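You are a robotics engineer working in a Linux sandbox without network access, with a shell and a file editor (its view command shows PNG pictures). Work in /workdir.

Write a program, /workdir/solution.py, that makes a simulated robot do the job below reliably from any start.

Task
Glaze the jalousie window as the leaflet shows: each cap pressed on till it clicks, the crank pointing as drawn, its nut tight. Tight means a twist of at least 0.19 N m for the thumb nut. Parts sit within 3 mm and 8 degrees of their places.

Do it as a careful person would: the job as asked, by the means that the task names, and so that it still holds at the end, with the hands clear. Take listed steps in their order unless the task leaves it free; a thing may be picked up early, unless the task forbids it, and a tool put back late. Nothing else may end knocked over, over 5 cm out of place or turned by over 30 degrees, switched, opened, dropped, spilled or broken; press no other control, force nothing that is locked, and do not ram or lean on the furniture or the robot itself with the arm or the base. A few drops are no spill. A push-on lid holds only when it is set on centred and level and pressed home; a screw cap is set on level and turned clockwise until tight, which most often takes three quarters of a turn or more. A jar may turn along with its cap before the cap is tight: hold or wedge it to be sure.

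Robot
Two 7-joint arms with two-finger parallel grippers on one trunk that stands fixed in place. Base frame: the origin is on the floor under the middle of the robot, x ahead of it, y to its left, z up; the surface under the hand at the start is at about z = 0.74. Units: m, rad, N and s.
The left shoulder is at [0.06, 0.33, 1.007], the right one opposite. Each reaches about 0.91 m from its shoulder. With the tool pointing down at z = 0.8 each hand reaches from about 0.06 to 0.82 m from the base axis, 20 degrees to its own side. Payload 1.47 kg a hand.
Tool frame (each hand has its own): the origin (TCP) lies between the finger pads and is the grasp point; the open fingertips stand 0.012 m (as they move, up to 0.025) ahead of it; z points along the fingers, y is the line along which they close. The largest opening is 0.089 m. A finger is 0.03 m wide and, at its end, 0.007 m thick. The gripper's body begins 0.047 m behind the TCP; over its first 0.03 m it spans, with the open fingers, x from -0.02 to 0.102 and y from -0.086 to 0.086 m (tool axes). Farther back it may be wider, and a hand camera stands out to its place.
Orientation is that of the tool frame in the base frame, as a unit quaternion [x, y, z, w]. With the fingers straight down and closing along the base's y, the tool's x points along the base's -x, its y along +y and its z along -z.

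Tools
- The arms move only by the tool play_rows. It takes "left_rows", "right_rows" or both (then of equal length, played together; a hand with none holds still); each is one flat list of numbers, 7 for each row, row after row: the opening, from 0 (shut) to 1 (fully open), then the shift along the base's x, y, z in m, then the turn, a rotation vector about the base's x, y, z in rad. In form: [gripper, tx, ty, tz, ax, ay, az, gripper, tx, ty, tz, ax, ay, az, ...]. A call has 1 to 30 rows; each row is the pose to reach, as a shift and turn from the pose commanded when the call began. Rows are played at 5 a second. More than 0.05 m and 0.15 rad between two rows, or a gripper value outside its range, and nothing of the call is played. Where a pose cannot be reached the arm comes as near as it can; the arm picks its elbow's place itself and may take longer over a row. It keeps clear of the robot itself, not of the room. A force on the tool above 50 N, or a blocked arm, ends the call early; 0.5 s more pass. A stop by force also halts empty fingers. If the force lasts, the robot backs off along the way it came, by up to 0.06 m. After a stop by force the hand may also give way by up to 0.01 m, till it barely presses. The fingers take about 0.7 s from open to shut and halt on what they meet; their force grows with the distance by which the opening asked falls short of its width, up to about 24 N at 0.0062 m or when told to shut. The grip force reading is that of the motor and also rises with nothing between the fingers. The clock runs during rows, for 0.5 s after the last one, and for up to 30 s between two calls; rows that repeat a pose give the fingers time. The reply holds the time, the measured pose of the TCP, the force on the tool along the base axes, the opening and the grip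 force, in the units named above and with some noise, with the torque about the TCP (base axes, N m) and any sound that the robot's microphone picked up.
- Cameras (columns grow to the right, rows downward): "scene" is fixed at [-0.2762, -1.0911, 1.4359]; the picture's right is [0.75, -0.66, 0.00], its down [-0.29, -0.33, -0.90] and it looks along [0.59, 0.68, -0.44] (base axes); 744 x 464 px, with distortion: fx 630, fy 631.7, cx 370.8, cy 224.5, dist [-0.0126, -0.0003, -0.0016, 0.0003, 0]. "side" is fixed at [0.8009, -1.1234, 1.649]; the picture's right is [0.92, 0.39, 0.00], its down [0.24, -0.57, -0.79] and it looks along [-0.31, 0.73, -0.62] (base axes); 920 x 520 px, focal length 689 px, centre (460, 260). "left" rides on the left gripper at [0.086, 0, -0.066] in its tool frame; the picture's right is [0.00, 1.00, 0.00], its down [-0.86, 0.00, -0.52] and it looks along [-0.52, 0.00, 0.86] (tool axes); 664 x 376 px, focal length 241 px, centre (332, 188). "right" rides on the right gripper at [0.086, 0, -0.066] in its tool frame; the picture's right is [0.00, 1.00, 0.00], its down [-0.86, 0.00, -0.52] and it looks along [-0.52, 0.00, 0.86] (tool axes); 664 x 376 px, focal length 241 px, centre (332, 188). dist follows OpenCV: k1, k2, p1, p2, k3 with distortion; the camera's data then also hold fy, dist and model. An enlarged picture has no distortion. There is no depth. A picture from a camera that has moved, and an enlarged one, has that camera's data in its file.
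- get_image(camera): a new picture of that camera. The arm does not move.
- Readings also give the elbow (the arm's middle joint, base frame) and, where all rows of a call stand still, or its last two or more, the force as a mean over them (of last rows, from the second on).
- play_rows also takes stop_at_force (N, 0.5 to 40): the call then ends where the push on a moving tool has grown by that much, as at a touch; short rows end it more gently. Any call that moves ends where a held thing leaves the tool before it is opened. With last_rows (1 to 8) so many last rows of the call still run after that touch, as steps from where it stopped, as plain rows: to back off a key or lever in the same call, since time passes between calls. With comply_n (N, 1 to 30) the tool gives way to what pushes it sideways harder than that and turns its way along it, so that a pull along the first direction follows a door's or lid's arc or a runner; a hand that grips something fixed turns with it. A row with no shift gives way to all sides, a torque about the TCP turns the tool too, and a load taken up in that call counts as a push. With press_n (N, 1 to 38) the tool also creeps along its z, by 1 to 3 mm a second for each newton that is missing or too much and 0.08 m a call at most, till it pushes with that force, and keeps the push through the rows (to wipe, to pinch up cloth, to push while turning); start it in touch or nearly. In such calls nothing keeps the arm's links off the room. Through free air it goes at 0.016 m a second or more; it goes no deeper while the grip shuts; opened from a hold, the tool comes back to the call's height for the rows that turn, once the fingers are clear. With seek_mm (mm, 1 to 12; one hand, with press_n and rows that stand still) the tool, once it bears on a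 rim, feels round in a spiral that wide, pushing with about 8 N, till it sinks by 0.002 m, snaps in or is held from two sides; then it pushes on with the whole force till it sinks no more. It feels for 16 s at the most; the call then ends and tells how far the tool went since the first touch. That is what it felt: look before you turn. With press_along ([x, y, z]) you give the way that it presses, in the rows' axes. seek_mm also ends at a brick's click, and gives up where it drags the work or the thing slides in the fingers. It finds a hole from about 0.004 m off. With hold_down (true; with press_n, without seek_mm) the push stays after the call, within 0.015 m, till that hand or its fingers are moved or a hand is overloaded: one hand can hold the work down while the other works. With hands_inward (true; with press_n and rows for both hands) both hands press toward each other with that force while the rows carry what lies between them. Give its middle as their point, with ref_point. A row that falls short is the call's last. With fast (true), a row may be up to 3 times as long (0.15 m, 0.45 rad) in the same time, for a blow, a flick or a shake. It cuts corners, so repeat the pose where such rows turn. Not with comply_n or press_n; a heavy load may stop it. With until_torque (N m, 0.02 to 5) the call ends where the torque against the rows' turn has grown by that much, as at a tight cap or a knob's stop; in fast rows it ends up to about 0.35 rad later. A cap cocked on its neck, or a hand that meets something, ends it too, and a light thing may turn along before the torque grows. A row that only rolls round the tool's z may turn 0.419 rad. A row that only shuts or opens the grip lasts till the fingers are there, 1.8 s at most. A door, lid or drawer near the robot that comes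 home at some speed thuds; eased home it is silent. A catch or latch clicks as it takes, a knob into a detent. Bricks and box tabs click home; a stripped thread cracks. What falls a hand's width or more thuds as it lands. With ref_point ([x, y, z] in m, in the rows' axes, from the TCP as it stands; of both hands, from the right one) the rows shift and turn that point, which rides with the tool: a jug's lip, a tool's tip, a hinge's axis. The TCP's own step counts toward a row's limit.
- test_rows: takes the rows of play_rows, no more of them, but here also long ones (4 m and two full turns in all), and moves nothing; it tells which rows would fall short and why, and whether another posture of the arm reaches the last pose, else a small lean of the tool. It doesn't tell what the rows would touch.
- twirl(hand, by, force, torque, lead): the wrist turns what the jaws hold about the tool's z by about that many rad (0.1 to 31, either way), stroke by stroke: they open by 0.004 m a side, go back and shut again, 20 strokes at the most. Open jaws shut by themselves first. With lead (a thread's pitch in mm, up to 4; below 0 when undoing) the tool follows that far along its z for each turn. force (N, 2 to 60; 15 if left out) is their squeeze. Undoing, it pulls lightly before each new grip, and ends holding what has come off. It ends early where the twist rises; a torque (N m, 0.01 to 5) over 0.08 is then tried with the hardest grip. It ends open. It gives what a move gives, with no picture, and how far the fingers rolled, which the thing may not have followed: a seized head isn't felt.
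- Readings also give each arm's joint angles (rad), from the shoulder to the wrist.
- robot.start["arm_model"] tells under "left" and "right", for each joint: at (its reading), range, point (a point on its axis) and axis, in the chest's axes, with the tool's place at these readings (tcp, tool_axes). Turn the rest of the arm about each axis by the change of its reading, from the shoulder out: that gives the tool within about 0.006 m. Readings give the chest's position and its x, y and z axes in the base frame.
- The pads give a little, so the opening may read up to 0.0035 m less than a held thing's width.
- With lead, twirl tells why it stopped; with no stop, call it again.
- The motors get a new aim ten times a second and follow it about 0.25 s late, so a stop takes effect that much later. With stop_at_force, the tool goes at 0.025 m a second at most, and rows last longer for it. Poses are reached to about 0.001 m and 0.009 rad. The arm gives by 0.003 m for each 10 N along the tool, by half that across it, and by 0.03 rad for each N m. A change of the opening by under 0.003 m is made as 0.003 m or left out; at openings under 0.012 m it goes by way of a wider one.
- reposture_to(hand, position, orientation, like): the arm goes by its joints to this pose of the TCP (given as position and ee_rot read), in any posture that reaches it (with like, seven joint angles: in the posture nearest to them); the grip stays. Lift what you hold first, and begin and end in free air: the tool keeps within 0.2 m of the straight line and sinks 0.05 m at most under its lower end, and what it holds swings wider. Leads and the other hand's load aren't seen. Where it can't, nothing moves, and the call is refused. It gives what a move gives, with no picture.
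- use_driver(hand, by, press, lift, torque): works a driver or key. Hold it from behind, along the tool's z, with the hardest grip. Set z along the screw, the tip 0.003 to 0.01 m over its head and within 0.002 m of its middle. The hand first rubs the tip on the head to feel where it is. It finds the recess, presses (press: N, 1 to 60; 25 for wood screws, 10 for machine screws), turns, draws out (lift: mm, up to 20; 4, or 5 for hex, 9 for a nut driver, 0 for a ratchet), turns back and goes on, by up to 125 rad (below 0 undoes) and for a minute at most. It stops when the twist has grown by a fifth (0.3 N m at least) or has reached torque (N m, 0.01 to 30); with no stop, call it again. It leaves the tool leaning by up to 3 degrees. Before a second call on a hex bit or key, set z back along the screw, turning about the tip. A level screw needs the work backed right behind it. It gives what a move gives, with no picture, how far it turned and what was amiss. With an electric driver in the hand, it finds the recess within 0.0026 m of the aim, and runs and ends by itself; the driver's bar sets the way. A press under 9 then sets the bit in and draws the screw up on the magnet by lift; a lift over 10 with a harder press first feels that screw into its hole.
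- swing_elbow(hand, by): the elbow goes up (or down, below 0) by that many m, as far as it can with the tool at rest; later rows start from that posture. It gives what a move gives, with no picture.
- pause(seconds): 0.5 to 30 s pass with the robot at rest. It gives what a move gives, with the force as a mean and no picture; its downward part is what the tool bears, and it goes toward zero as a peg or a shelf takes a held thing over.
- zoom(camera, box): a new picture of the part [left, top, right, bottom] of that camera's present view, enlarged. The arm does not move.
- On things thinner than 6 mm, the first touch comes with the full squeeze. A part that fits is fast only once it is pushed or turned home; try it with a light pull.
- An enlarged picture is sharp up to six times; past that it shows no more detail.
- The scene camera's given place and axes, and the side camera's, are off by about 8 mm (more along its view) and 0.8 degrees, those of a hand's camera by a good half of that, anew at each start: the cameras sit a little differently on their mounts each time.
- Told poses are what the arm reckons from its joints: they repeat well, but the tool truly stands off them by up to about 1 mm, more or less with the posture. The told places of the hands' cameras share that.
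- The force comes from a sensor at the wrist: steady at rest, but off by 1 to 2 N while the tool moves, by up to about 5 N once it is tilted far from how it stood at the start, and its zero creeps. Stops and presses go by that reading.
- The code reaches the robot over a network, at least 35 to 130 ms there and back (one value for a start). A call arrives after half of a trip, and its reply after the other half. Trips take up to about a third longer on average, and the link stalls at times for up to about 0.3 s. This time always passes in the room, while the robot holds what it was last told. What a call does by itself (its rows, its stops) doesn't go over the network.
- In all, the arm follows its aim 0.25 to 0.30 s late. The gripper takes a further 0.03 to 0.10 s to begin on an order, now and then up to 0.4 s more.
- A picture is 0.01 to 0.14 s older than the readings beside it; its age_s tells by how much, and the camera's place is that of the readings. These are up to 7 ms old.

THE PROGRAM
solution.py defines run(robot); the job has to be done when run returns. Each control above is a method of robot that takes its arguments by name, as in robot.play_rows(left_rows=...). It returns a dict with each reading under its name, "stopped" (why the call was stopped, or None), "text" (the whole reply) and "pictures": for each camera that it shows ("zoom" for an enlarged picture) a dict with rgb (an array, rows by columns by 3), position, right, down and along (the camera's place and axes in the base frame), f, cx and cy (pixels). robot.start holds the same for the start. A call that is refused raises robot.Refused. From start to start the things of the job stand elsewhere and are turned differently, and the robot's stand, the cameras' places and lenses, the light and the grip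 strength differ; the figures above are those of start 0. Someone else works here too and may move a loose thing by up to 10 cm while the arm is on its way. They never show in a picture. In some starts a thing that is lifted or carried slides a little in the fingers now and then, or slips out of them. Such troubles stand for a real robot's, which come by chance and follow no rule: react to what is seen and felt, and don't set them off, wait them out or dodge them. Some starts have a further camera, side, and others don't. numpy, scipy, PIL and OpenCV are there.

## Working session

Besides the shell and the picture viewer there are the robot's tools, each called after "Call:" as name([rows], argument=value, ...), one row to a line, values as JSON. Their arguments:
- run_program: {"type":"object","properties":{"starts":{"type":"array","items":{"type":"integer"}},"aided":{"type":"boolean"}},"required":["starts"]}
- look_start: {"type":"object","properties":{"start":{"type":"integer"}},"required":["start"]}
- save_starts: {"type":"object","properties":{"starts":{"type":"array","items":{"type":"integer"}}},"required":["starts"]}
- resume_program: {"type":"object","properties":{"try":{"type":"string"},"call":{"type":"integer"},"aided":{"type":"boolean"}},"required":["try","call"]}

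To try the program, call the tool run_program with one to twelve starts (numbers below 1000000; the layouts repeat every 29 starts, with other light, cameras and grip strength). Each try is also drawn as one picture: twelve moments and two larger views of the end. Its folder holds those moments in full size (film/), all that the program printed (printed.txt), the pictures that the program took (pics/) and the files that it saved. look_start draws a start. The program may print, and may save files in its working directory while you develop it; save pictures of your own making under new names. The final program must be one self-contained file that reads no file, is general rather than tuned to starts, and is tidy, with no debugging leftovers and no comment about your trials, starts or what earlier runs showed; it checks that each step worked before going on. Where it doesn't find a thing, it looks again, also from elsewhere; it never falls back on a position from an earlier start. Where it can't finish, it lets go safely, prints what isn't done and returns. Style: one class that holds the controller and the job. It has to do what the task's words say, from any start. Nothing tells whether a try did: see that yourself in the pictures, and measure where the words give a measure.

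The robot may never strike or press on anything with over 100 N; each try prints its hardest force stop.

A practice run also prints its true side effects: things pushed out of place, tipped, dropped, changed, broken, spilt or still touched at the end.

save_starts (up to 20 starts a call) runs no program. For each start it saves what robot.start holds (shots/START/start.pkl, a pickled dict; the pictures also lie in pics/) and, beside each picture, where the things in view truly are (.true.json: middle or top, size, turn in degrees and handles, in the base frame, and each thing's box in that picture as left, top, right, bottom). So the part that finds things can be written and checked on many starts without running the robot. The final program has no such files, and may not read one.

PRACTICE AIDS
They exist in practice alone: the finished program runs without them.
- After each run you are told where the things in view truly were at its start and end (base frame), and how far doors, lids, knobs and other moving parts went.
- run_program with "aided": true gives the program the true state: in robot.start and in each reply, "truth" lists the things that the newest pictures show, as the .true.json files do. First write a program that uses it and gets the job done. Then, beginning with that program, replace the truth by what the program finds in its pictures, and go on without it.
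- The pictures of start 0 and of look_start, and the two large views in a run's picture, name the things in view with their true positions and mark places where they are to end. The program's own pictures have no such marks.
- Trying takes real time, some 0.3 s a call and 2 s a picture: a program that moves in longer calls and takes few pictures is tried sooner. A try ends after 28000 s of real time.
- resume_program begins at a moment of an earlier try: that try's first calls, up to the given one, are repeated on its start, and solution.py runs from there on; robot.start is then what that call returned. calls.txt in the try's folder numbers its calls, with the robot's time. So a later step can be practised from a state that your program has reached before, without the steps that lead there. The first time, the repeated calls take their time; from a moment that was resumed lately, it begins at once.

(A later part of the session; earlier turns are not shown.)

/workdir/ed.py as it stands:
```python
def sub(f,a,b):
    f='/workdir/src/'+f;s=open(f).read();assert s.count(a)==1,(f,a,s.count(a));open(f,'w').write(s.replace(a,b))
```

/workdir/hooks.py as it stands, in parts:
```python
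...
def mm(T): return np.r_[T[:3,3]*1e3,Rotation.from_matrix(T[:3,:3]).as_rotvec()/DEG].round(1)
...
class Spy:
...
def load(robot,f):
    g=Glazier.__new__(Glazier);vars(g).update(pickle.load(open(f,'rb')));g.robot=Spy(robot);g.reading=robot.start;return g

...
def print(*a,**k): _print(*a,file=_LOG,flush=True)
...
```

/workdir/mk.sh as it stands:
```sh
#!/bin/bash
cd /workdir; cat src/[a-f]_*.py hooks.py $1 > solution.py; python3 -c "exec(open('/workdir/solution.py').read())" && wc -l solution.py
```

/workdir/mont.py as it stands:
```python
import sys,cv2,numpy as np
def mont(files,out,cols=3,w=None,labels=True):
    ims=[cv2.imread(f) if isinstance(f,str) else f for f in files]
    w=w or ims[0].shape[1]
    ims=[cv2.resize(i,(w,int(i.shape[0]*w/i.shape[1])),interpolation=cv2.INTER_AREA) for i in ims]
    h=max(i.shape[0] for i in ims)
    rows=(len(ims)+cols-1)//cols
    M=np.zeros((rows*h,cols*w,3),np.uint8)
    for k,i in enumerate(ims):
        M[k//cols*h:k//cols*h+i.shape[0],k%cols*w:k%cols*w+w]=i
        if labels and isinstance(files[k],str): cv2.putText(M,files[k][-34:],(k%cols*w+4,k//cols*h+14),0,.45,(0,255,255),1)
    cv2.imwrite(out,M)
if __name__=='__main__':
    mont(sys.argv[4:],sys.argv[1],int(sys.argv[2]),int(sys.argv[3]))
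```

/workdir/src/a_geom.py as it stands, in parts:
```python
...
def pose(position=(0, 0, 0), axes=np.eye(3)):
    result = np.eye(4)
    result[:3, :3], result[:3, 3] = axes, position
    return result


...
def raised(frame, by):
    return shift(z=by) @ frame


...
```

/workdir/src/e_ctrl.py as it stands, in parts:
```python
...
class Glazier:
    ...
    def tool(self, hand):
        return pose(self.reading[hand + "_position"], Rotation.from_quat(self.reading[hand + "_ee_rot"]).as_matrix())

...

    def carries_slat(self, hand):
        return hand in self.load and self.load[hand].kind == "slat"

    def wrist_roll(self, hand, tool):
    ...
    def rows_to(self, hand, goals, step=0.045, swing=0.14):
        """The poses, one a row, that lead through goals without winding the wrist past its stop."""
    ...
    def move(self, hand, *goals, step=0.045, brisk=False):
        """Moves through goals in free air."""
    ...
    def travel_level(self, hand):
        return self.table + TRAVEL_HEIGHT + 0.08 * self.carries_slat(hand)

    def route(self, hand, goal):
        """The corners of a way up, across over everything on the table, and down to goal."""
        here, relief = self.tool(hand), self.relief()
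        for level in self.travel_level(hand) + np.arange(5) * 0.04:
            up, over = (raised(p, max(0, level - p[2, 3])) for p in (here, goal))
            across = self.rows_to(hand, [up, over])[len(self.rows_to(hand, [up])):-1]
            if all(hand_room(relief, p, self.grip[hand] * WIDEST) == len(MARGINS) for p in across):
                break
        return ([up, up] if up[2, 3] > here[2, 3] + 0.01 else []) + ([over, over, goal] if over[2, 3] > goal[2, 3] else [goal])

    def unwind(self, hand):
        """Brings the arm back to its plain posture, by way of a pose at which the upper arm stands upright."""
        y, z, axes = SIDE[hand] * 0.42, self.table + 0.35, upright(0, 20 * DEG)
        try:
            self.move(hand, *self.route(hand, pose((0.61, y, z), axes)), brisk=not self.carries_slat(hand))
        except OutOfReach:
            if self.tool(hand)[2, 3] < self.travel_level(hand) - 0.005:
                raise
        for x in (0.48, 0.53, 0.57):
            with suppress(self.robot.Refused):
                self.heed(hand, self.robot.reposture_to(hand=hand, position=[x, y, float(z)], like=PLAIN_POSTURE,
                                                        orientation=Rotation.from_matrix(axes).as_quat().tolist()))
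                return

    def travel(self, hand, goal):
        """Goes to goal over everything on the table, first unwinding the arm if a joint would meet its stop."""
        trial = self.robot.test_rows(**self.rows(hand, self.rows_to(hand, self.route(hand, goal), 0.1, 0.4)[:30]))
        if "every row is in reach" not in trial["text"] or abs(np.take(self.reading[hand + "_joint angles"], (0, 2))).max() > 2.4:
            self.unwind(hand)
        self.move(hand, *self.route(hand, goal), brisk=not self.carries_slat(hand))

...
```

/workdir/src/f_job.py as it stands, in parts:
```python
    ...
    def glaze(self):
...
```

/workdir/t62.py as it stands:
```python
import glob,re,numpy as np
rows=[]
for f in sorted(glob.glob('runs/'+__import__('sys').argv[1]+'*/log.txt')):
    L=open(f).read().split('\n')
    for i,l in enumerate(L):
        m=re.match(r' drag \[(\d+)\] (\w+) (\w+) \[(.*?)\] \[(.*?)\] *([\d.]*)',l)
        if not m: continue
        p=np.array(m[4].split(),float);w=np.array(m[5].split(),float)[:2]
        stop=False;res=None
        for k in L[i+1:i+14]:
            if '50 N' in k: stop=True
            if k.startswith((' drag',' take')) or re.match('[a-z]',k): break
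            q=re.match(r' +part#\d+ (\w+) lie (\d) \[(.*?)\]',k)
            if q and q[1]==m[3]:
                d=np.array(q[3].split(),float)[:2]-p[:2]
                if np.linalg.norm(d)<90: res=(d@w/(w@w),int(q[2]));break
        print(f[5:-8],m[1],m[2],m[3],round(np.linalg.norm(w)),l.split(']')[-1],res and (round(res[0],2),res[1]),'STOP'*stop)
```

```bash
cd /workdir; for d in runs/06[45]_*; do echo $d; grep -E "^(INJECT|RESULT|trouble|no drop|Trace)" $d/log.txt | sed 's/np.float64//; s/  */ /g' | paste - - | cut -c1-150; done
```

```text
runs/064_start0
INJECT drop 6 15 at [ -24.6 -344.6 185.3]	RESULT ((0.184), [0.433, -0.534, 0.747], 0)
INJECT drop 13 14 at [-128.3 -166.3 121.3]	RESULT ((0.32), [0.027, -0.089, 0.152], 90)
runs/064_start11
INJECT drop 12 13 at [-127.3 -167.4 120. ]	RESULT ((0.699), [1.084, 0.14, 0.013], 90)
runs/064_start2
INJECT drop 4 13 at [ 60.8 -226.6 184.4]	RESULT ((0.097), [0.619, -0.059, 0.747], 0)
INJECT drop 2 13 at [ 154.1 -253.7 184.8]	RESULT ((0.003), [0.622, -0.058, 0.747], 0)
INJECT drop 7 13 at [ -82.7 -186.8 184.9]	RESULT ((1.202), [-0.482, -0.828, 0.013], 90)
runs/064_start45
INJECT drop 11 12 at [-130.7 -173. 121.7]	RESULT ((0.554), [-0.152, -0.365, 0.007], 0)
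runs/064_start5
INJECT drop 2 12 at [ 69.3 -291.1 184.7]	RESULT ((0.002), [0.586, -0.247, 0.747], 0)
INJECT drop 7 12 at [-130.4 -180.5 184.4]	RESULT ((0.708), [0.916, -0.603, 0.013], 90)
runs/064_start9
INJECT drop 4 9 at [-112.4 -205.8 184. ]	RESULT ((0.278), [0.717, -0.348, 0.752], 90)
trouble a nut is no longer where it lay	
runs/065_start0
INJECT drop 6 10 at [ -77.2 -260.1 111.6]	RESULT ((0.142), [0.463, -0.386, 0.747], 0)
INJECT drop 4 7 at [-105.8 -214.8 113.4]	RESULT ((0.072), [0.397, -0.281, 0.753], 90)
INJECT drop 2 5 at [ -91.2 -226.5 108.7]	RESULT ((0.113), [0.464, -0.299, 0.747], 180)
INJECT drop 3 5 at [-118.7 -203.1 122.1]	RESULT ((0.107), [0.428, -0.277, 0.747], 0)
INJECT drop 3 5 at [-117.5 -200.9 121.3]	RESULT ((0.107), [0.429, -0.276, 0.747], 0)
runs/065_start11
INJECT drop 7 8 at [-129.1 -165.9 120.3]	RESULT ((0.136), [0.531, -0.349, 0.747], 180)
INJECT drop 3 5 at [-123.6 -199. 121.5]	RESULT ((0.163), [0.618, -0.355, 0.747], 180)
INJECT drop 2 8 at [ -63.8 -237. 125.2]	RESULT ((0.071), [0.61, -0.33, 0.747], 180)
INJECT drop 2 8 at [ -62.7 -234.4 126.2]	RESULT ((0.051), [0.584, -0.328, 0.747], 0)
INJECT drop 2 8 at [ -60.8 -234.5 125. ]	RESULT ((0.054), [0.546, -0.343, 0.747], 180)
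runs/065_start2
INJECT drop 3 8 at [ 13.9 -214. 104.3]	RESULT ((0.124), [0.598, -0.056, 0.747], 0)
INJECT drop 2 7 at [ 39.8 -234. 99.7]	RESULT ((0.134), [0.639, -0.042, 0.747], 180)
INJECT drop 4 6 at [-127.1 -193.4 120.8]	RESULT ((0.15), [0.458, -0.09, 0.747], 180)
INJECT drop 5 7 at [-130.2 -185.9 120.8]	RESULT ((0.079), [0.366, -0.064, 0.747], 180)
INJECT drop 5 7 at [-127.8 -192.8 120.3]	RESULT ((0.127), [0.447, -0.063, 0.747], 0)
runs/065_start45
INJECT drop 6 7 at [-130. -173.3 120.8]	RESULT ((0.072), [0.408, -0.297, 0.747], 0)
no drop	
runs/065_start5
trouble a nut is no longer where it lay	
runs/065_start9
INJECT drop 3 4 at [-111.7 -204.5 119.5]	RESULT ((0.069), [0.499, -0.313, 0.747], 180)
INJECT drop 2 6 at [ -80.3 -247. 102.2]	RESULT ((0.084), [0.538, -0.369, 0.747], 0)
INJECT drop 5 6 at [-131.9 -180.8 120.1]	RESULT ((0.077), [0.475, -0.302, 0.747], 0)
INJECT drop 4 7 at [-105.3 -153.5 125.1]	RESULT ((0.098), [0.402, -0.288, 0.747], 180)
trouble no part that is needed is in sight and in reach	
```

```bash
cd /workdir; export OMP_NUM_THREADS=1 OPENBLAS_NUM_THREADS=1; cat > e1.py <<'E'
from ed import sub
import re
sub('e_ctrl.py','''    def carries_slat(self, hand):
        return hand in self.load and self.load[hand].kind == "slat"
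''','''    def carries(self, hand, *kinds):
        return hand in self.load and self.load[hand].kind in kinds
''')
sub('e_ctrl.py','''        """The corners of a way up, across over everything on the table, and down to goal."""
        here, relief = self.tool(hand), self.relief()
        for level in self.travel_level(hand) + np.arange(5) * 0.04:
            up, over = (raised(p, max(0, level - p[2, 3])) for p in (here, goal))
            across = self.rows_to(hand, [up, over])[len(self.rows_to(hand, [up])):-1]
''','''        """The corners of a way up, across over everything on the table, and down to goal.

        The nut, which rolls, goes no higher than it has to.
        """
        here, relief = self.tool(hand), self.relief()
        for level in self.travel_level(hand) + np.arange(-4 * self.carries(hand, "nut"), 8) * 0.025:
            up, over = (raised(p, max(0, level - p[2, 3])) for p in (here, goal))
            across = self.rows_to(hand, [up, over], 0.02)[len(self.rows_to(hand, [up], 0.02)):-1]
''')
sub('e_ctrl.py','''            self.move(hand, *self.route(hand, pose((0.61, y, z), axes)), brisk=not self.carries_slat(hand))''','''            self.move(hand, *self.route(hand, pose((0.61, y, z), axes)), brisk=not self.carries(hand, "slat", "nut"))''')
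sub('e_ctrl.py','''        self.move(hand, *self.route(hand, goal), brisk=not self.carries_slat(hand))''','''        self.move(hand, *self.route(hand, goal), brisk=not self.carries(hand, "slat", "nut"))''')
for f in('e_ctrl.py','f_job.py'):
    s=open('src/'+f).read();s=re.sub(r'carries_slat\(([\w"]+)\)',r'carries(\1, "slat")',s);open('src/'+f,'w').write(s)
E
python3 e1.py; grep -n "carries" src/*.py hooks.py; python3 smoke.py 0 3 4 2>&1 | tail -20
```

```text
src/e_ctrl.py:50:    def carries(self, hand, *kinds):
src/e_ctrl.py:159:        return self.table + TRAVEL_HEIGHT + 0.08 * self.carries(hand, "slat")
src/e_ctrl.py:167:        for level in self.travel_level(hand) + np.arange(-4 * self.carries(hand, "nut"), 8) * 0.025:
src/e_ctrl.py:178:            self.move(hand, *self.route(hand, pose((0.61, y, z), axes)), brisk=not self.carries(hand, "slat", "nut"))
src/e_ctrl.py:193:        self.move(hand, *self.route(hand, goal), brisk=not self.carries(hand, "slat", "nut"))
src/f_job.py:247:        origin, rise = self.load[hand].origin, 0.04 + 0.07 * self.carries(hand, "slat")
src/f_job.py:372:        if not self.carries("left", "slat"):
  set down cap right [-0.035 -0.34 ]
  set down cap right [-0.095 -0.34 ]
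The window is glazed.
0 calls 238
  set down crank right [-0.081 -0.354]
  set down cap right [ 0.025 -0.26 ]
  set down cap right [-0.135 -0.26 ]
  set down cap right [-0.015 -0.32 ]
  drag cap
  set down cap right [ 0.065 -0.36 ]
  drag cap
  set down cap right [ 0.145 -0.26 ]
The window is glazed.
3 calls 274
  set down crank right [-0.06  -0.325]
  set down cap right [-0.135 -0.26 ]
  drag nut
  set down nut right [-0.115 -0.32 ]
The window is glazed.
4 calls 236
```

```bash
cd /workdir; cat > full.py <<'E'
_route=Glazier.route
def route(s,hand,goal):
    r=_route(s,hand,goal);top=max(p[2,3] for p in r)-s.table
    if sys._getframe(1).f_code.co_name=='travel' and (s.carries(hand,'nut') or top>max(s.travel_level(hand),goal[2,3],s.tool(hand)[2,3])-s.table+.001): print('   route',hand,s.load.get(hand) and s.load[hand].kind,[round(float(p[2,3]-s.table),3) for p in r],mm(goal)[:2])
    return r
Glazier.route=route
@guarded
def run(robot):
    Glazier(Spy(robot)).glaze()
E
./mk.sh full.py
```

```text
1949 solution.py
```

Call:
run_program(starts=[45,131,51,53,54,55,72,74,75,76,77,178])

```text
start 45: the program ran to its end; ended at 831 s after 549 calls; force stops 0; side effects: none; picture: runs/066_start45/film.png
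truly, at the start (base frame, m): green slat middle [0.52, 0.3, 0.798], turned -82.0 degrees; green slat middle [0.531, 0.221, 0.798], turned -82.0 degrees; frosted slat middle [0.514, 0.34, 0.798], turned -82.0 degrees; frosted slat middle [0.526, 0.261, 0.798], turned -82.0 degrees; window crank middle [0.781, -0.451, 0.757], turned 95.0 degrees; clip cap middle [0.442, -0.386, 0.748], turned 43.0 degrees; clip cap middle [0.499, -0.124, 0.748], turned 177.0 degrees; clip cap middle [0.571, -0.013, 0.748], turned -110.0 degrees; clip cap middle [0.619, -0.334, 0.748], turned 148.0 degrees; clip cap middle [0.723, -0.364, 0.748], turned 3.0 degrees; clip cap middle [0.44, -0.182, 0.748], turned 44.0 degrees; clip cap middle [0.559, -0.389, 0.748], turned -8.0 degrees; clip cap middle [0.535, -0.214, 0.748], turned 173.0 degrees; thumb nut middle [0.455, -0.449, 0.747], turned 120.0 degrees; slat holder middle [0.523, 0.28, 0.76], turned -82.0 degrees
truly, at the end (base frame, m): green slat middle [0.516, 0.02, 0.804], turned -90.0 degrees; green slat middle [0.516, 0.11, 0.804], turned -90.0 degrees; frosted slat middle [0.515, -0.158, 0.804], turned -90.0 degrees; frosted slat middle [0.516, -0.068, 0.804], turned -90.0 degrees; window crank middle [0.435, -0.25, 0.813], turned -30.0 degrees; clip cap middle [0.621, 0.11, 0.863], turned -90.0 degrees; clip cap middle [0.409, 0.021, 0.863], turned 90.0 degrees; clip cap middle [0.409, 0.11, 0.863], turned -90.0 degrees; clip cap middle [0.409, -0.068, 0.863], turned 90.0 degrees; clip cap middle [0.621, -0.157, 0.863], turned -90.0 degrees; clip cap middle [0.621, -0.068, 0.863], turned 90.0 degrees; clip cap middle [0.409, -0.157, 0.863], turned -90.0 degrees; clip cap middle [0.621, 0.021, 0.863], turned 90.0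 degrees; thumb nut middle [0.41, -0.235, 0.815], turned 162.0 degrees; slat holder middle [0.523, 0.28, 0.76], turned -82.0 degrees
real 1072

start 131: the program ran to its end; ended at 966 s after 639 calls; force stops 0; side effects: none; picture: runs/066_start131/film.png
truly, at the start (base frame, m): green slat middle [0.704, 0.32, 0.798], turned -83.0 degrees; green slat middle [0.713, 0.241, 0.798], turned -83.0 degrees; frosted slat middle [0.699, 0.36, 0.798], turned -83.0 degrees; frosted slat middle [0.709, 0.281, 0.798], turned -83.0 degrees; window crank middle [0.635, -0.478, 0.757], turned -99.0 degrees; clip cap middle [0.692, -0.113, 0.748], turned 4.0 degrees; clip cap middle [0.651, -0.154, 0.748], turned 152.0 degrees; clip cap middle [0.762, -0.073, 0.748], turned -150.0 degrees; clip cap middle [0.693, -0.468, 0.748], turned -58.0 degrees; clip cap middle [0.577, -0.098, 0.748], turned 75.0 degrees; clip cap middle [0.764, -0.198, 0.748], turned 54.0 degrees; clip cap middle [0.67, -0.592, 0.748], turned -129.0 degrees; clip cap middle [0.745, -0.411, 0.748], turned -176.0 degrees; thumb nut middle [0.627, -0.374, 0.747], turned 32.0 degrees
truly, at the end (base frame, m): green slat middle [0.615, 0.02, 0.804], turned -90.0 degrees; green slat middle [0.615, 0.109, 0.804], turned -90.0 degrees; frosted slat middle [0.615, -0.158, 0.804], turned -90.0 degrees; frosted slat middle [0.615, -0.069, 0.804], turned -90.0 degrees; window crank middle [0.535, -0.25, 0.813], turned -31.0 degrees; clip cap middle [0.509, 0.021, 0.863], turned -90.0 degrees; clip cap middle [0.721, -0.157, 0.863], turned 90.0 degrees; clip cap middle [0.509, -0.157, 0.863], turned -90.0 degrees; clip cap middle [0.721, 0.11, 0.863], turned -90.0 degrees; clip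 cap middle [0.509, 0.11, 0.863], turned -90.0 degrees; clip cap middle [0.509, -0.068, 0.863], turned -90.0 degrees; clip cap middle [0.721, 0.021, 0.863], turned -90.0 degrees; clip cap middle [0.721, -0.068, 0.863], turned -90.0 degrees; thumb nut middle [0.51, -0.235, 0.815], turned 33.0 degrees
real 1244

start 51: the program ran to its end; ended at 886 s after 576 calls; force stops 0; side effects: none; picture: runs/066_start51/film.png
truly, at the start (base frame, m): green slat middle [0.628, 0.371, 0.798], turned -99.0 degrees; green slat middle [0.616, 0.292, 0.798], turned -99.0 degrees; frosted slat middle [0.635, 0.41, 0.798], turned -99.0 degrees; frosted slat middle [0.622, 0.331, 0.798], turned -99.0 degrees; window crank middle [0.589, -0.378, 0.757], turned -32.0 degrees; clip cap middle [0.479, -0.418, 0.748], turned -121.0 degrees; clip cap middle [0.594, -0.204, 0.748], turned 26.0 degrees; clip cap middle [0.494, -0.214, 0.748], turned 51.0 degrees; clip cap middle [0.734, -0.425, 0.748], turned 55.0 degrees; clip cap middle [0.468, -0.034, 0.748], turned 109.0 degrees; clip cap middle [0.6, -0.296, 0.748], turned -171.0 degrees; clip cap middle [0.573, -0.064, 0.748], turned 17.0 degrees; clip cap middle [0.659, -0.433, 0.748], turned -158.0 degrees; thumb nut middle [0.477, 0.02, 0.747], turned -117.0 degrees
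truly, at the end (base frame, m): green slat middle [0.516, 0.121, 0.804], turned -90.0 degrees; green slat middle [0.515, 0.21, 0.804], turned -90.0 degrees; frosted slat middle [0.516, -0.056, 0.804], turned -90.0 degrees; frosted slat middle [0.515, 0.032, 0.804], turned -90.0 degrees; window crank middle [0.435, -0.15, 0.813], turned -31.0 degrees; clip cap middle [0.409, 0.21, 0.863], turned 90.0 degrees; clip cap middle [0.409, 0.032, 0.863], turned -91.0 degrees; clip cap middle [0.409, 0.121, 0.863], turned -91.0 degrees; clip cap middle [0.621, 0.121, 0.863], turned 89.0 degrees; clip cap middle [0.621, 0.032, 0.863], turned -90.0 degrees; clip cap middle [0.621, 0.21, 0.863], turned -90.0 degrees; clip cap middle [0.621, -0.057, 0.863], turned 90.0 degrees; clip cap middle [0.409, -0.057, 0.863], turned 90.0 degrees; thumb nut middle [0.41, -0.135, 0.815], turned 89.0 degrees; slat holder middle [0.625, 0.351, 0.76], turned -99.0 degrees
real 1155

start 53: the program ran to its end; ended at 864 s after 578 calls; force stops 0; side effects: none; picture: runs/066_start53/film.png
truly, at the start (base frame, m): green slat middle [0.552, 0.399, 0.798], turned -74.0 degrees; green slat middle [0.575, 0.322, 0.798], turned -74.0 degrees; frosted slat middle [0.541, 0.437, 0.798], turned -74.0 degrees; frosted slat middle [0.563, 0.36, 0.798], turned -74.0 degrees; window crank middle [0.603, -0.48, 0.757], turned -51.0 degrees; clip cap middle [0.48, 0.059, 0.748], turned 157.0 degrees; clip cap middle [0.67, -0.328, 0.748], turned 78.0 degrees; clip cap middle [0.627, 0.016, 0.748], turned 52.0 degrees; clip cap middle [0.399, -0.156, 0.748], turned 14.0 degrees; clip cap middle [0.804, -0.392, 0.748], turned -141.0 degrees; clip cap middle [0.52, -0.017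, 0.748], turned -167.0 degrees; clip cap middle [0.669, -0.253, 0.748], turned 117.0 degrees; clip cap middle [0.581, -0.281, 0.748], turned 161.0 degrees; thumb nut middle [0.596, -0.096, 0.747], turned -50.0 degrees; slat holder middle [0.558, 0.38, 0.76], turned -74.0 degrees
truly, at the end (base frame, m): green slat middle [0.565, 0.121, 0.804], turned -90.0 degrees; green slat middle [0.566, 0.211, 0.804], turned -90.0 degrees; frosted slat middle [0.565, -0.056, 0.804], turned -90.0 degrees; frosted slat middle [0.565, 0.033, 0.804], turned -90.0 degrees; window crank middle [0.485, -0.15, 0.813], turned -31.0 degrees; clip cap middle [0.459, 0.032, 0.863], turned 90.0 degrees; clip cap middle [0.671, 0.032, 0.863], turned 90.0 degrees; clip cap middle [0.671, 0.21, 0.863], turned 90.0 degrees; clip cap middle [0.459, -0.057, 0.863], turned -90.0 degrees; clip cap middle [0.671, -0.057, 0.863], turned -90.0 degrees; clip cap middle [0.459, 0.121, 0.863], turned -90.0 degrees; clip cap middle [0.671, 0.121, 0.863], turned 90.0 degrees; clip cap middle [0.459, 0.21, 0.863], turned 90.0 degrees; thumb nut middle [0.46, -0.135, 0.815], turned -123.0 degrees; slat holder middle [0.558, 0.381, 0.76], turned -74.0 degrees
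real 1173

start 54: the program ran to its end; ended at 880 s after 576 calls; force stops 0; side effects: none; picture: runs/066_start54/film.png
truly, at the start (base frame, m): green slat middle [0.624, 0.325, 0.798], turned -83.0 degrees; green slat middle [0.634, 0.246, 0.798], turned -83.0 degrees; frosted slat middle [0.619, 0.365, 0.798], turned -83.0 degrees; frosted slat middle [0.629, 0.286, 0.798], turned -83.0 degrees; window crank middle [0.508, -0.495, 0.757], turned 83.0 degrees; clip cap middle [0.661, -0.23, 0.748], turned 150.0 degrees; clip cap middle [0.694, -0.074, 0.748], turned 162.0 degrees; clip cap middle [0.681, -0.518, 0.748], turned 101.0 degrees; clip cap middle [0.669, -0.373, 0.748], turned 63.0 degrees; clip cap middle [0.658, 0.018, 0.748], turned 68.0 degrees; clip cap middle [0.697, -0.17, 0.748], turned 115.0 degrees; clip cap middle [0.838, -0.52, 0.748], turned -81.0 degrees; clip cap middle [0.591, -0.374, 0.748], turned -137.0 degrees; thumb nut middle [0.634, -0.152, 0.747], turned -32.0 degrees; slat holder middle [0.627, 0.305, 0.76], turned -83.0 degrees
truly, at the end (base frame, m): green slat middle [0.616, 0.02, 0.804], turned -90.0 degrees; green slat middle [0.615, 0.109, 0.804], turned -90.0 degrees; frosted slat middle [0.614, -0.158, 0.804], turned -90.0 degrees; frosted slat middle [0.614, -0.069, 0.804], turned -90.0 degrees; window crank middle [0.535, -0.25, 0.813], turned -30.0 degrees; clip cap middle [0.721, -0.157, 0.863], turned 90.0 degrees; clip cap middle [0.509, -0.068, 0.863], turned -90.0 degrees; clip cap middle [0.721, 0.021, 0.863], turned 90.0 degrees; clip cap middle [0.721, -0.068, 0.863], turned 90.0 degrees; clip cap middle [0.509, 0.021, 0.863], turned -90.0 degrees; clip cap middle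 [0.509, -0.157, 0.863], turned 90.0 degrees; clip cap middle [0.509, 0.11, 0.863], turned -91.0 degrees; clip cap middle [0.721, 0.11, 0.863], turned 90.0 degrees; thumb nut middle [0.51, -0.235, 0.815], turned -133.0 degrees
real 1099

start 55: the program ran to its end; ended at 813 s after 548 calls; force stops 0; side effects: none; picture: runs/066_start55/film.png
truly, at the start (base frame, m): green slat middle [0.628, 0.286, 0.798], turned -82.0 degrees; green slat middle [0.639, 0.207, 0.798], turned -82.0 degrees; frosted slat middle [0.623, 0.325, 0.798], turned -82.0 degrees; frosted slat middle [0.634, 0.246, 0.798], turned -82.0 degrees; window crank middle [0.511, -0.454, 0.757], turned 19.0 degrees; clip cap middle [0.621, -0.106, 0.748], turned 58.0 degrees; clip cap middle [0.707, -0.44, 0.748], turned -126.0 degrees; clip cap middle [0.643, -0.174, 0.748], turned -22.0 degrees; clip cap middle [0.598, -0.324, 0.748], turned -166.0 degrees; clip cap middle [0.545, -0.091, 0.748], turned -118.0 degrees; clip cap middle [0.827, -0.279, 0.748], turned 46.0 degrees; clip cap middle [0.813, -0.229, 0.748], turned -142.0 degrees; clip cap middle [0.646, -0.35, 0.748], turned -20.0 degrees; thumb nut middle [0.589, -0.401, 0.747], turned -131.0 degrees
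truly, at the end (base frame, m): green slat middle [0.615, 0.02, 0.804], turned -90.0 degrees; green slat middle [0.616, 0.109, 0.804], turned -90.0 degrees; frosted slat middle [0.615, -0.157, 0.804], turned -90.0 degrees; frosted slat middle [0.615, -0.068, 0.804], turned -90.0 degrees; window crank middle [0.535, -0.25, 0.813], turned -31.0 degrees; clip cap middle [0.509, -0.068, 0.863], turned -89.0 degrees; clip cap middle [0.721, 0.021, 0.863], turned -90.0 degrees; clip cap middle [0.721, -0.157, 0.863], turned -90.0 degrees; clip cap middle [0.721, 0.11, 0.863], turned 89.0 degrees; clip cap middle [0.509, 0.11, 0.863], turned 90.0 degrees; clip cap middle [0.509, -0.157, 0.863], turned -90.0 degrees; clip cap middle [0.509, 0.021, 0.863], turned 90.0 degrees; clip cap middle [0.721, -0.068, 0.863], turned -90.0 degrees; thumb nut middle [0.51, -0.235, 0.815], turned -156.0 degrees
real 1040

start 72: the program ran to its end; ended at 766 s after 506 calls; force stops 0; side effects: none; picture: runs/066_start72/film.png
truly, at the start (base frame, m): green slat middle [0.698, 0.407, 0.798], turned -125.0 degrees; green slat middle [0.652, 0.342, 0.798], turned -125.0 degrees; frosted slat middle [0.721, 0.44, 0.798], turned -125.0 degrees; frosted slat middle [0.675, 0.375, 0.798], turned -125.0 degrees; window crank middle [0.792, -0.158, 0.757], turned 144.0 degrees; clip cap middle [0.65, -0.325, 0.748], turned 49.0 degrees; clip cap middle [0.706, -0.26, 0.748], turned -97.0 degrees; clip cap middle [0.765, -0.415, 0.748], turned -35.0 degrees; clip cap middle [0.513, -0.344, 0.748], turned -58.0 degrees; clip cap middle [0.585, 0.066, 0.748], turned -85.0 degrees; clip cap middle [0.695, -0.091, 0.748], turned 106.0 degrees; clip cap middle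 [0.659, -0.035, 0.748], turned 136.0 degrees; clip cap middle [0.555, -0.259, 0.748], turned -139.0 degrees; thumb nut middle [0.603, -0.138, 0.747], turned 70.0 degrees
truly, at the end (base frame, m): green slat middle [0.616, 0.12, 0.804], turned -90.0 degrees; green slat middle [0.616, 0.209, 0.804], turned -90.0 degrees; frosted slat middle [0.615, -0.058, 0.804], turned -90.0 degrees; frosted slat middle [0.615, 0.031, 0.804], turned -90.0 degrees; window crank middle [0.535, -0.15, 0.813], turned -30.0 degrees; clip cap middle [0.721, 0.032, 0.863], turned 89.0 degrees; clip cap middle [0.721, -0.057, 0.863], turned -91.0 degrees; clip cap middle [0.721, 0.121, 0.863], turned -90.0 degrees; clip cap middle [0.509, 0.121, 0.863], turned -90.0 degrees; clip cap middle [0.509, -0.057, 0.863], turned 90.0 degrees; clip cap middle [0.509, 0.032, 0.863], turned 90.0 degrees; clip cap middle [0.509, 0.21, 0.863], turned 90.0 degrees; clip cap middle [0.721, 0.21, 0.863], turned -90.0 degrees; thumb nut middle [0.51, -0.135, 0.815], turned 95.0 degrees
real 976

start 74: the program ran to its end; ended at 740 s after 525 calls; force stops 0; side effects: none; picture: runs/066_start74/film.png
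truly, at the start (base frame, m): green slat middle [0.52, 0.3, 0.798], turned -82.0 degrees; green slat middle [0.531, 0.221, 0.798], turned -82.0 degrees; frosted slat middle [0.514, 0.34, 0.798], turned -82.0 degrees; frosted slat middle [0.526, 0.261, 0.798], turned -82.0 degrees; window crank middle [0.781, -0.451, 0.757], turned 95.0 degrees; clip cap middle [0.442, -0.386, 0.748], turned 43.0 degrees; clip cap middle [0.499, -0.124, 0.748], turned 177.0 degrees; clip cap middle [0.571, -0.013, 0.748], turned -110.0 degrees; clip cap middle [0.619, -0.334, 0.748], turned 148.0 degrees; clip cap middle [0.723, -0.364, 0.748], turned 3.0 degrees; clip cap middle [0.44, -0.182, 0.748], turned 44.0 degrees; clip cap middle [0.559, -0.389, 0.748], turned -8.0 degrees; clip cap middle [0.535, -0.214, 0.748], turned 173.0 degrees; thumb nut middle [0.455, -0.449, 0.747], turned 120.0 degrees; slat holder middle [0.523, 0.28, 0.76], turned -82.0 degrees
truly, at the end (base frame, m): green slat middle [0.516, 0.02, 0.804], turned -90.0 degrees; green slat middle [0.516, 0.11, 0.804], turned -90.0 degrees; frosted slat middle [0.515, -0.158, 0.804], turned -90.0 degrees; frosted slat middle [0.515, -0.069, 0.804], turned -90.0 degrees; window crank middle [0.435, -0.25, 0.813], turned -31.0 degrees; clip cap middle [0.621, 0.11, 0.863], turned -90.0 degrees; clip cap middle [0.409, 0.11, 0.863], turned 90.0 degrees; clip cap middle [0.409, -0.068, 0.863], turned -91.0 degrees; clip cap middle [0.621, -0.068, 0.863], turned 91.0 degrees; clip cap middle [0.621, 0.021, 0.863], turned -91.0 degrees; clip cap middle [0.409, -0.157, 0.863], turned 90.0 degrees; clip cap middle [0.621, -0.157, 0.863], turned -90.0 degrees; clip cap middle [0.409, 0.021, 0.863], turned 90.0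 degrees; thumb nut middle [0.41, -0.235, 0.815], turned 99.0 degrees; slat holder middle [0.523, 0.28, 0.76], turned -82.0 degrees
real 1002

start 75: the program ran to its end; ended at 686 s after 483 calls; force stops 0; side effects: none; picture: runs/066_start75/film.png
truly, at the start (base frame, m): green slat middle [0.605, 0.538, 0.798], turned -100.0 degrees; green slat middle [0.592, 0.459, 0.798], turned -100.0 degrees; frosted slat middle [0.612, 0.577, 0.798], turned -100.0 degrees; frosted slat middle [0.598, 0.498, 0.798], turned -100.0 degrees; window crank middle [0.496, -0.248, 0.757], turned 57.0 degrees; clip cap middle [0.828, -0.266, 0.748], turned -14.0 degrees; clip cap middle [0.606, 0.069, 0.748], turned -47.0 degrees; clip cap middle [0.691, -0.223, 0.748], turned 134.0 degrees; clip cap middle [0.726, -0.129, 0.748], turned 121.0 degrees; clip cap middle [0.427, -0.102, 0.748], turned 55.0 degrees; clip cap middle [0.583, -0.097, 0.748], turned 49.0 degrees; clip cap middle [0.49, -0.12, 0.748], turned -50.0 degrees; clip cap middle [0.632, -0.217, 0.748], turned 16.0 degrees; thumb nut middle [0.589, -0.311, 0.747], turned -134.0 degrees; slat holder middle [0.602, 0.518, 0.76], turned -100.0 degrees
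truly, at the end (base frame, m): green slat middle [0.566, 0.222, 0.804], turned -90.0 degrees; green slat middle [0.566, 0.31, 0.804], turned -90.0 degrees; frosted slat middle [0.566, 0.044, 0.804], turned -90.0 degrees; frosted slat middle [0.566, 0.133, 0.804], turned -90.0 degrees; window crank middle [0.485, -0.05, 0.813], turned -30.0 degrees; clip cap middle [0.459, 0.31, 0.863], turned 90.0 degrees; clip cap middle [0.671, 0.221, 0.863], turned -90.0 degrees; clip cap middle [0.671, 0.132, 0.863], turned 90.0 degrees; clip cap middle [0.671, 0.043, 0.863], turned 90.0 degrees; clip cap middle [0.459, 0.132, 0.863], turned -91.0 degrees; clip cap middle [0.459, 0.043, 0.863], turned -90.0 degrees; clip cap middle [0.671, 0.31, 0.863], turned -91.0 degrees; clip cap middle [0.459, 0.221, 0.863], turned 89.0 degrees; thumb nut middle [0.46, -0.035, 0.815], turned -126.0 degrees; slat holder middle [0.602, 0.518, 0.76], turned -100.0 degrees
real 890

start 76: the program ran to its end; ended at 828 s after 583 calls; force stops 0; side effects: none; picture: runs/066_start76/film.png
truly, at the start (base frame, m): green slat middle [0.576, 0.304, 0.798], turned -65.0 degrees; green slat middle [0.61, 0.232, 0.798], turned -65.0 degrees; frosted slat middle [0.559, 0.341, 0.798], turned -65.0 degrees; frosted slat middle [0.593, 0.268, 0.798], turned -65.0 degrees; window crank middle [0.513, -0.588, 0.757], turned -63.0 degrees; clip cap middle [0.73, -0.424, 0.748], turned -169.0 degrees; clip cap middle [0.463, -0.087, 0.748], turned 111.0 degrees; clip cap middle [0.548, -0.315, 0.748], turned 176.0 degrees; clip cap middle [0.638, -0.288, 0.748], turned 75.0 degrees; clip cap middle [0.623, -0.337, 0.748], turned -2.0 degrees; clip cap middle [0.577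, -0.206, 0.748], turned 52.0 degrees; clip cap middle [0.515, -0.119, 0.748], turned 96.0 degrees; clip cap middle [0.72, -0.236, 0.748], turned -160.0 degrees; thumb nut middle [0.405, -0.32, 0.747], turned -31.0 degrees; slat holder middle [0.584, 0.286, 0.76], turned -65.0 degrees
truly, at the end (base frame, m): green slat middle [0.516, 0.022, 0.804], turned -90.0 degrees; green slat middle [0.516, 0.11, 0.804], turned -90.0 degrees; frosted slat middle [0.516, -0.156, 0.804], turned -90.0 degrees; frosted slat middle [0.515, -0.068, 0.804], turned -90.0 degrees; window crank middle [0.435, -0.25, 0.813], turned -30.0 degrees; clip cap middle [0.621, 0.11, 0.863], turned -91.0 degrees; clip cap middle [0.409, -0.068, 0.863], turned 90.0 degrees; clip cap middle [0.409, 0.11, 0.863], turned 90.0 degrees; clip cap middle [0.409, -0.157, 0.863], turned 90.0 degrees; clip cap middle [0.621, 0.021, 0.863], turned -90.0 degrees; clip cap middle [0.621, -0.068, 0.863], turned 90.0 degrees; clip cap middle [0.409, 0.021, 0.863], turned 90.0 degrees; clip cap middle [0.621, -0.157, 0.863], turned 90.0 degrees; thumb nut middle [0.41, -0.235, 0.815], turned -54.0 degrees
real 1072

start 77: the program ran to its end; ended at 799 s after 550 calls; force stops 0; side effects: none; picture: runs/066_start77/film.png
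truly, at the start (base frame, m): green slat middle [0.508, 0.828, 0.798], turned -102.0 degrees; green slat middle [0.491, 0.75, 0.798], turned -102.0 degrees; frosted slat middle [0.516, 0.867, 0.798], turned -102.0 degrees; frosted slat middle [0.499, 0.789, 0.798], turned -102.0 degrees; window crank middle [0.544, 0.012, 0.757], turned 142.0 degrees; clip cap middle [0.563, 0.304, 0.748], turned -1.0 degrees; clip cap middle [0.641, -0.044, 0.748], turned 8.0 degrees; clip cap middle [0.447, -0.035, 0.748], turned -122.0 degrees; clip cap middle [0.604, 0.168, 0.748], turned -99.0 degrees; clip cap middle [0.427, 0.455, 0.748], turned 100.0 degrees; clip cap middle [0.418, 0.066, 0.748], turned -73.0 degrees; clip cap middle [0.335, 0.053, 0.748], turned -111.0 degrees; thumb nut middle [0.622, 0.25, 0.747], turned 63.0 degrees
truly, at the end (base frame, m): green slat middle [0.416, 0.521, 0.804], turned -90.0 degrees; green slat middle [0.415, 0.609, 0.804], turned -90.0 degrees; frosted slat middle [0.415, 0.343, 0.804], turned -90.0 degrees; frosted slat middle [0.416, 0.432, 0.804], turned -90.0 degrees; window crank middle [0.335, 0.25, 0.813], turned -30.0 degrees; clip cap middle [0.521, 0.432, 0.863], turned -90.0 degrees; clip cap middle [0.521, 0.521, 0.863], turned 90.0 degrees; clip cap middle [0.309, 0.61, 0.863], turned -90.0 degrees; clip cap middle [0.309, 0.521, 0.863], turned 90.0 degrees; clip cap middle [0.309, 0.432, 0.863], turned 90.0 degrees; clip cap middle [0.521, 0.61, 0.863], turned -91.0 degrees; clip cap middle [0.521, 0.343, 0.863], turned -90.0 degrees; clip cap middle [0.309, 0.343, 0.863], turned 90.0 degrees; thumb nut middle [0.31, 0.265, 0.815], turned 132.0 degrees; leaflet middle [0.733, 0.517, 0.873], turned -91.0 degrees
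real 1087

start 178: the program ran to its end; ended at 756 s after 524 calls; force stops 0; side effects: none; picture: runs/066_start178/film.png
truly, at the start (base frame, m): green slat middle [0.66, 0.47, 0.798], turned -93.0 degrees; green slat middle [0.656, 0.39, 0.798], turned -93.0 degrees; frosted slat middle [0.661, 0.51, 0.798], turned -93.0 degrees; frosted slat middle [0.658, 0.43, 0.798], turned -93.0 degrees; window crank middle [0.611, 0.045, 0.757], turned 28.0 degrees; clip cap middle [0.508, -0.305, 0.748], turned 171.0 degrees; clip cap middle [0.463, -0.381, 0.748], turned 136.0 degrees; clip cap middle [0.606, -0.18, 0.748], turned -83.0 degrees; clip cap middle [0.552, -0.081, 0.748], turned -101.0 degrees; clip cap middle [0.558, -0.239, 0.748], turned 145.0 degrees; clip cap middle [0.482, -0.172, 0.748], turned 81.0 degrees; clip cap middle [0.677, -0.358, 0.748], turned 73.0 degrees; clip cap middle [0.567, -0.468, 0.748], turned 87.0 degrees; thumb nut middle [0.666, -0.079, 0.747], turned 85.0 degrees
truly, at the end (base frame, m): green slat middle [0.566, 0.172, 0.804], turned -90.0 degrees; green slat middle [0.566, 0.26, 0.804], turned -90.0 degrees; frosted slat middle [0.566, -0.006, 0.804], turned -90.0 degrees; frosted slat middle [0.565, 0.083, 0.804], turned -90.0 degrees; window crank middle [0.485, -0.1, 0.813], turned -31.0 degrees; clip cap middle [0.671, -0.007, 0.863], turned 90.0 degrees; clip cap middle [0.671, 0.171, 0.863], turned -90.0 degrees; clip cap middle [0.459, 0.171, 0.863], turned -91.0 degrees; clip cap middle [0.459, -0.007, 0.863], turned -89.0 degrees; clip cap middle [0.671, 0.26, 0.863], turned 90.0 degrees; clip cap middle [0.459, 0.082, 0.863], turned 90.0 degrees; clip cap middle [0.671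, 0.082, 0.863], turned 90.0 degrees; clip cap middle [0.459, 0.26, 0.863], turned 90.0 degrees; thumb nut middle [0.46, -0.085, 0.815], turned 70.0 degrees; slat holder middle [0.659, 0.452, 0.76], turned -92.0 degrees
real 994
```

```bash
cd /workdir; ./sm 066 | cut -c1-200; python3 t62.py 066 | sed 's/np.float64//; s/[()]//g; s/066_start//' | paste - - ; for d in runs/066_*; do grep "   route" $d/log.txt | uniq | sed "s/^ *route/${d:14}/; s/  */ /g"; done | paste - - | cut -c1-190 | head -50
```

```text
### 066_start131  == the_thumb_nut: call 636 t=961 real=1241
 [532] t=811.0 play_rows {'fast': False} STOP stopped in row 1 (right hand): the held thing left the tool []
the thumb nut: the nut slipped from the fingers
The window is glazed.
### 066_start178  == the_thumb_nut: call 521 t=750 real=989
The window is glazed.
### 066_start45  == the_thumb_nut: call 546 t=826 real=1069
far cap 2: a cap is no longer where it lay
The window is glazed.
### 066_start51  == the_thumb_nut: call 573 t=880 real=1151
 [257] t=394.0 play_rows {'fast': True} STOP stopped in row 11 (right hand): the held thing left the tool ['heard: thud']
far cap 3: the cap slipped from the fingers
near cap 4: the fingers did not shut on the cap
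The window is glazed.
### 066_start53  == the_thumb_nut: call 575 t=858 real=1169
clearing the frame: a cap is no longer where it lay
The window is glazed.
### 066_start54  == the_thumb_nut: call 573 t=874 real=1095
The window is glazed.
### 066_start55  == the_thumb_nut: call 545 t=807 real=1036
near cap 1: a cap is no longer where it lay
The window is glazed.
### 066_start72  == the_thumb_nut: call 503 t=760 real=972
The window is glazed.
### 066_start74  == the_thumb_nut: call 514 t=730 real=994
The window is glazed.
### 066_start75  == the_thumb_nut: call 480 t=680 real=886
The window is glazed.
### 066_start76  == the_thumb_nut: call 580 t=823 real=1068
 [192] t=269.8 play_rows {'fast': False} STOP stopped in row 4 (left hand): the held thing left the tool []
slat 3: the slat slipped from the fingers
The window is glazed.
### 066_start77  == the_thumb_nut: call 547 t=792 real=1082
The window is glazed.
131 108 right cap 55  1.02 lag 6.8 wedge 0.1 None 	131 119 right cap 15  1.5 lag 0.8 wedge 0.22 -0.01, 0 
131 153 right cap 15  1.5 lag 0.9 wedge 0.21 0.09, 0 	131 168 right cap 15  1.5 lag 0.9 wedge 0.21 0.02, 0 
131 181 right cap 15  1.54 lag 0.4 wedge 0.25 0.71, 0 	131 194 right cap 15  2.16 lag 2.0 wedge 0.31 1.11, 0 
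131 207 right cap 30  2.0 lag 4.1 wedge 0.29 0.98, 0 	178 93 right nut 55  0.25 lag 8.4 wedge -0.0 0.96, 0 
45 106 right cap 55  0.25 lag 8.2 wedge 0.0 0.79, 0 	51 383 right cap 55  0.5 lag 2.5 wedge -0.0 0.82, 1 
53 146 right cap 55  0.35 lag 0.7 wedge -0.07 0.08, 0 	53 159 left cap 55  0.7 lag 5.2 wedge -0.32 0.89, 0 
54 89 right cap 30  0.0 lag 8.5 wedge 0.0 None 	54 123 right cap 55  0.5 lag 2.7 wedge 0.0 0.54, 0 
54 158 right cap 55  0.6 lag 5.5 wedge -0.01 0.95, 0 	55 398 right cap 55  1.26 lag 9.1 wedge -0.09 0.91, 0 
74 107 right cap 55  0.25 lag 8.2 wedge 0.0 0.58, 0 	75 328 right cap 55  0.0 lag 9.4 wedge 0.0 0.73, 0 
76 421 right cap 55  0.25 lag 6.1 wedge -0.0 0.83, 0 	77 99 left cap 30  0.6 lag 8.3 wedge 0.05 0.97, 0 
77 130 left cap 55  0.5 lag 6.6 wedge 0.0 0.76, 0 	
131 right nut [0.135, 0.135, 0.135, 0.135, 0.12] [ 485.4 -228.7]	178 right nut [0.085, 0.085, 0.085, 0.085, 0.067] [ 449.4 -225.8]
178 right nut [0.085, 0.085, 0.121] [434.9 -92.8]	45 right nut [0.085, 0.085, 0.121] [ 391.2 -252.9]
51 right nut [0.11, 0.11, 0.11, 0.11, 0.07] [ 441.7 -234.4]	51 right nut [0.135, 0.135, 0.135, 0.135, 0.12] [ 423.1 -113.3]
53 right nut [0.085, 0.085, 0.085, 0.085, 0.068] [ 531. -214.9]	53 right nut [0.135, 0.135, 0.135, 0.135, 0.121] [ 460.1 -109.7]
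54 right nut [0.085, 0.085, 0.085, 0.085, 0.067] [ 579.8 -315.1]	54 right nut [0.135, 0.135, 0.135, 0.135, 0.121] [ 502.8 -210.3]
55 right nut [0.085, 0.085, 0.121] [ 485.3 -228.3]	72 right nut [0.085, 0.085, 0.085, 0.085, 0.069] [ 615.6 -266.7]
72 right nut [0.085, 0.085, 0.121] [ 484.5 -135.2]	74 right nut [0.085, 0.085, 0.12] [ 383.9 -228.7]
74 right nut [0.12] [ 383.9 -228.7]	75 right nut [0.085, 0.085, 0.12] [438.7 -48.9]
76 right nut [0.11, 0.11, 0.121] [ 402.7 -209.4]	77 right nut [0.085, 0.085, 0.085, 0.085, 0.072] [384.1 181.2]
77 right nut [0.135, 0.135, 0.135, 0.135, 0.121] [303.3 289.6]	
```

```bash
cd /workdir; for r in 030_start43 044_start97 049_start149; do echo $r; grep -B3 -A1 "slat slipped" runs/$r/log.txt | cut -c1-170 | head -8; ls runs/$r/film | tail -1; done; rm -f v/a.png; python3 mont.py v/a.png 3 620 $(for r in 030_start43 044_start97 049_start149; do ls runs/$r/film/*.png | tail -1; done)
```

```text
030_start43
== slat_1: call 159 t=184 real=157
   fit#58 [164] take_slat m0.32 n72 d [-0.4 -0.2 -0.1 -0.  -0.   0.3]
   [170] t=196.0 play_rows {'fast': False} STOP stopped in row 4 (left hand): the held thing left the tool; the commanded pose is now the measured one []
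slat 2: the slat slipped from the fingers
   fit#59 [175] find_holder m0.09 n309 d [ 5.3  3.7  0.  -0.  -0.  -0.1]
11_282s.png
044_start97
   fit#115 [213] side m0.53 n78 d [-0.   0.5  0.   0.2  0.2 -0. ]
== slat_3: call 213 t=304 real=576
   [224] t=315.7 play_rows {'fast': False} STOP stopped in row 4 (left hand): the held thing left the tool; the commanded pose is now the measured one []
slat 4: the slat slipped from the fingers
   fit#116 [230] find_holder m0.00 n145 d [ 0.4 -0.   0.   0.   0.  -0. ]
11_426s.png
049_start149
slat 2: the slat does not go down its slot
== slat_2: call 413 t=608 real=1026
   [418] t=617.1 play_rows {'fast': False} STOP stopped in row 6 (left hand): the held thing left the tool; the commanded pose is now the measured one ['heard: thud']
clearing the hands: the slat slipped from the fingers
Not done: slat 2, slat 3, slat 4, far cap 1, far cap 2, far cap 3, far cap 4, near cap 1, near cap 2, near cap 3, near cap 4, the crank, the thumb nut
11_620s.png
```

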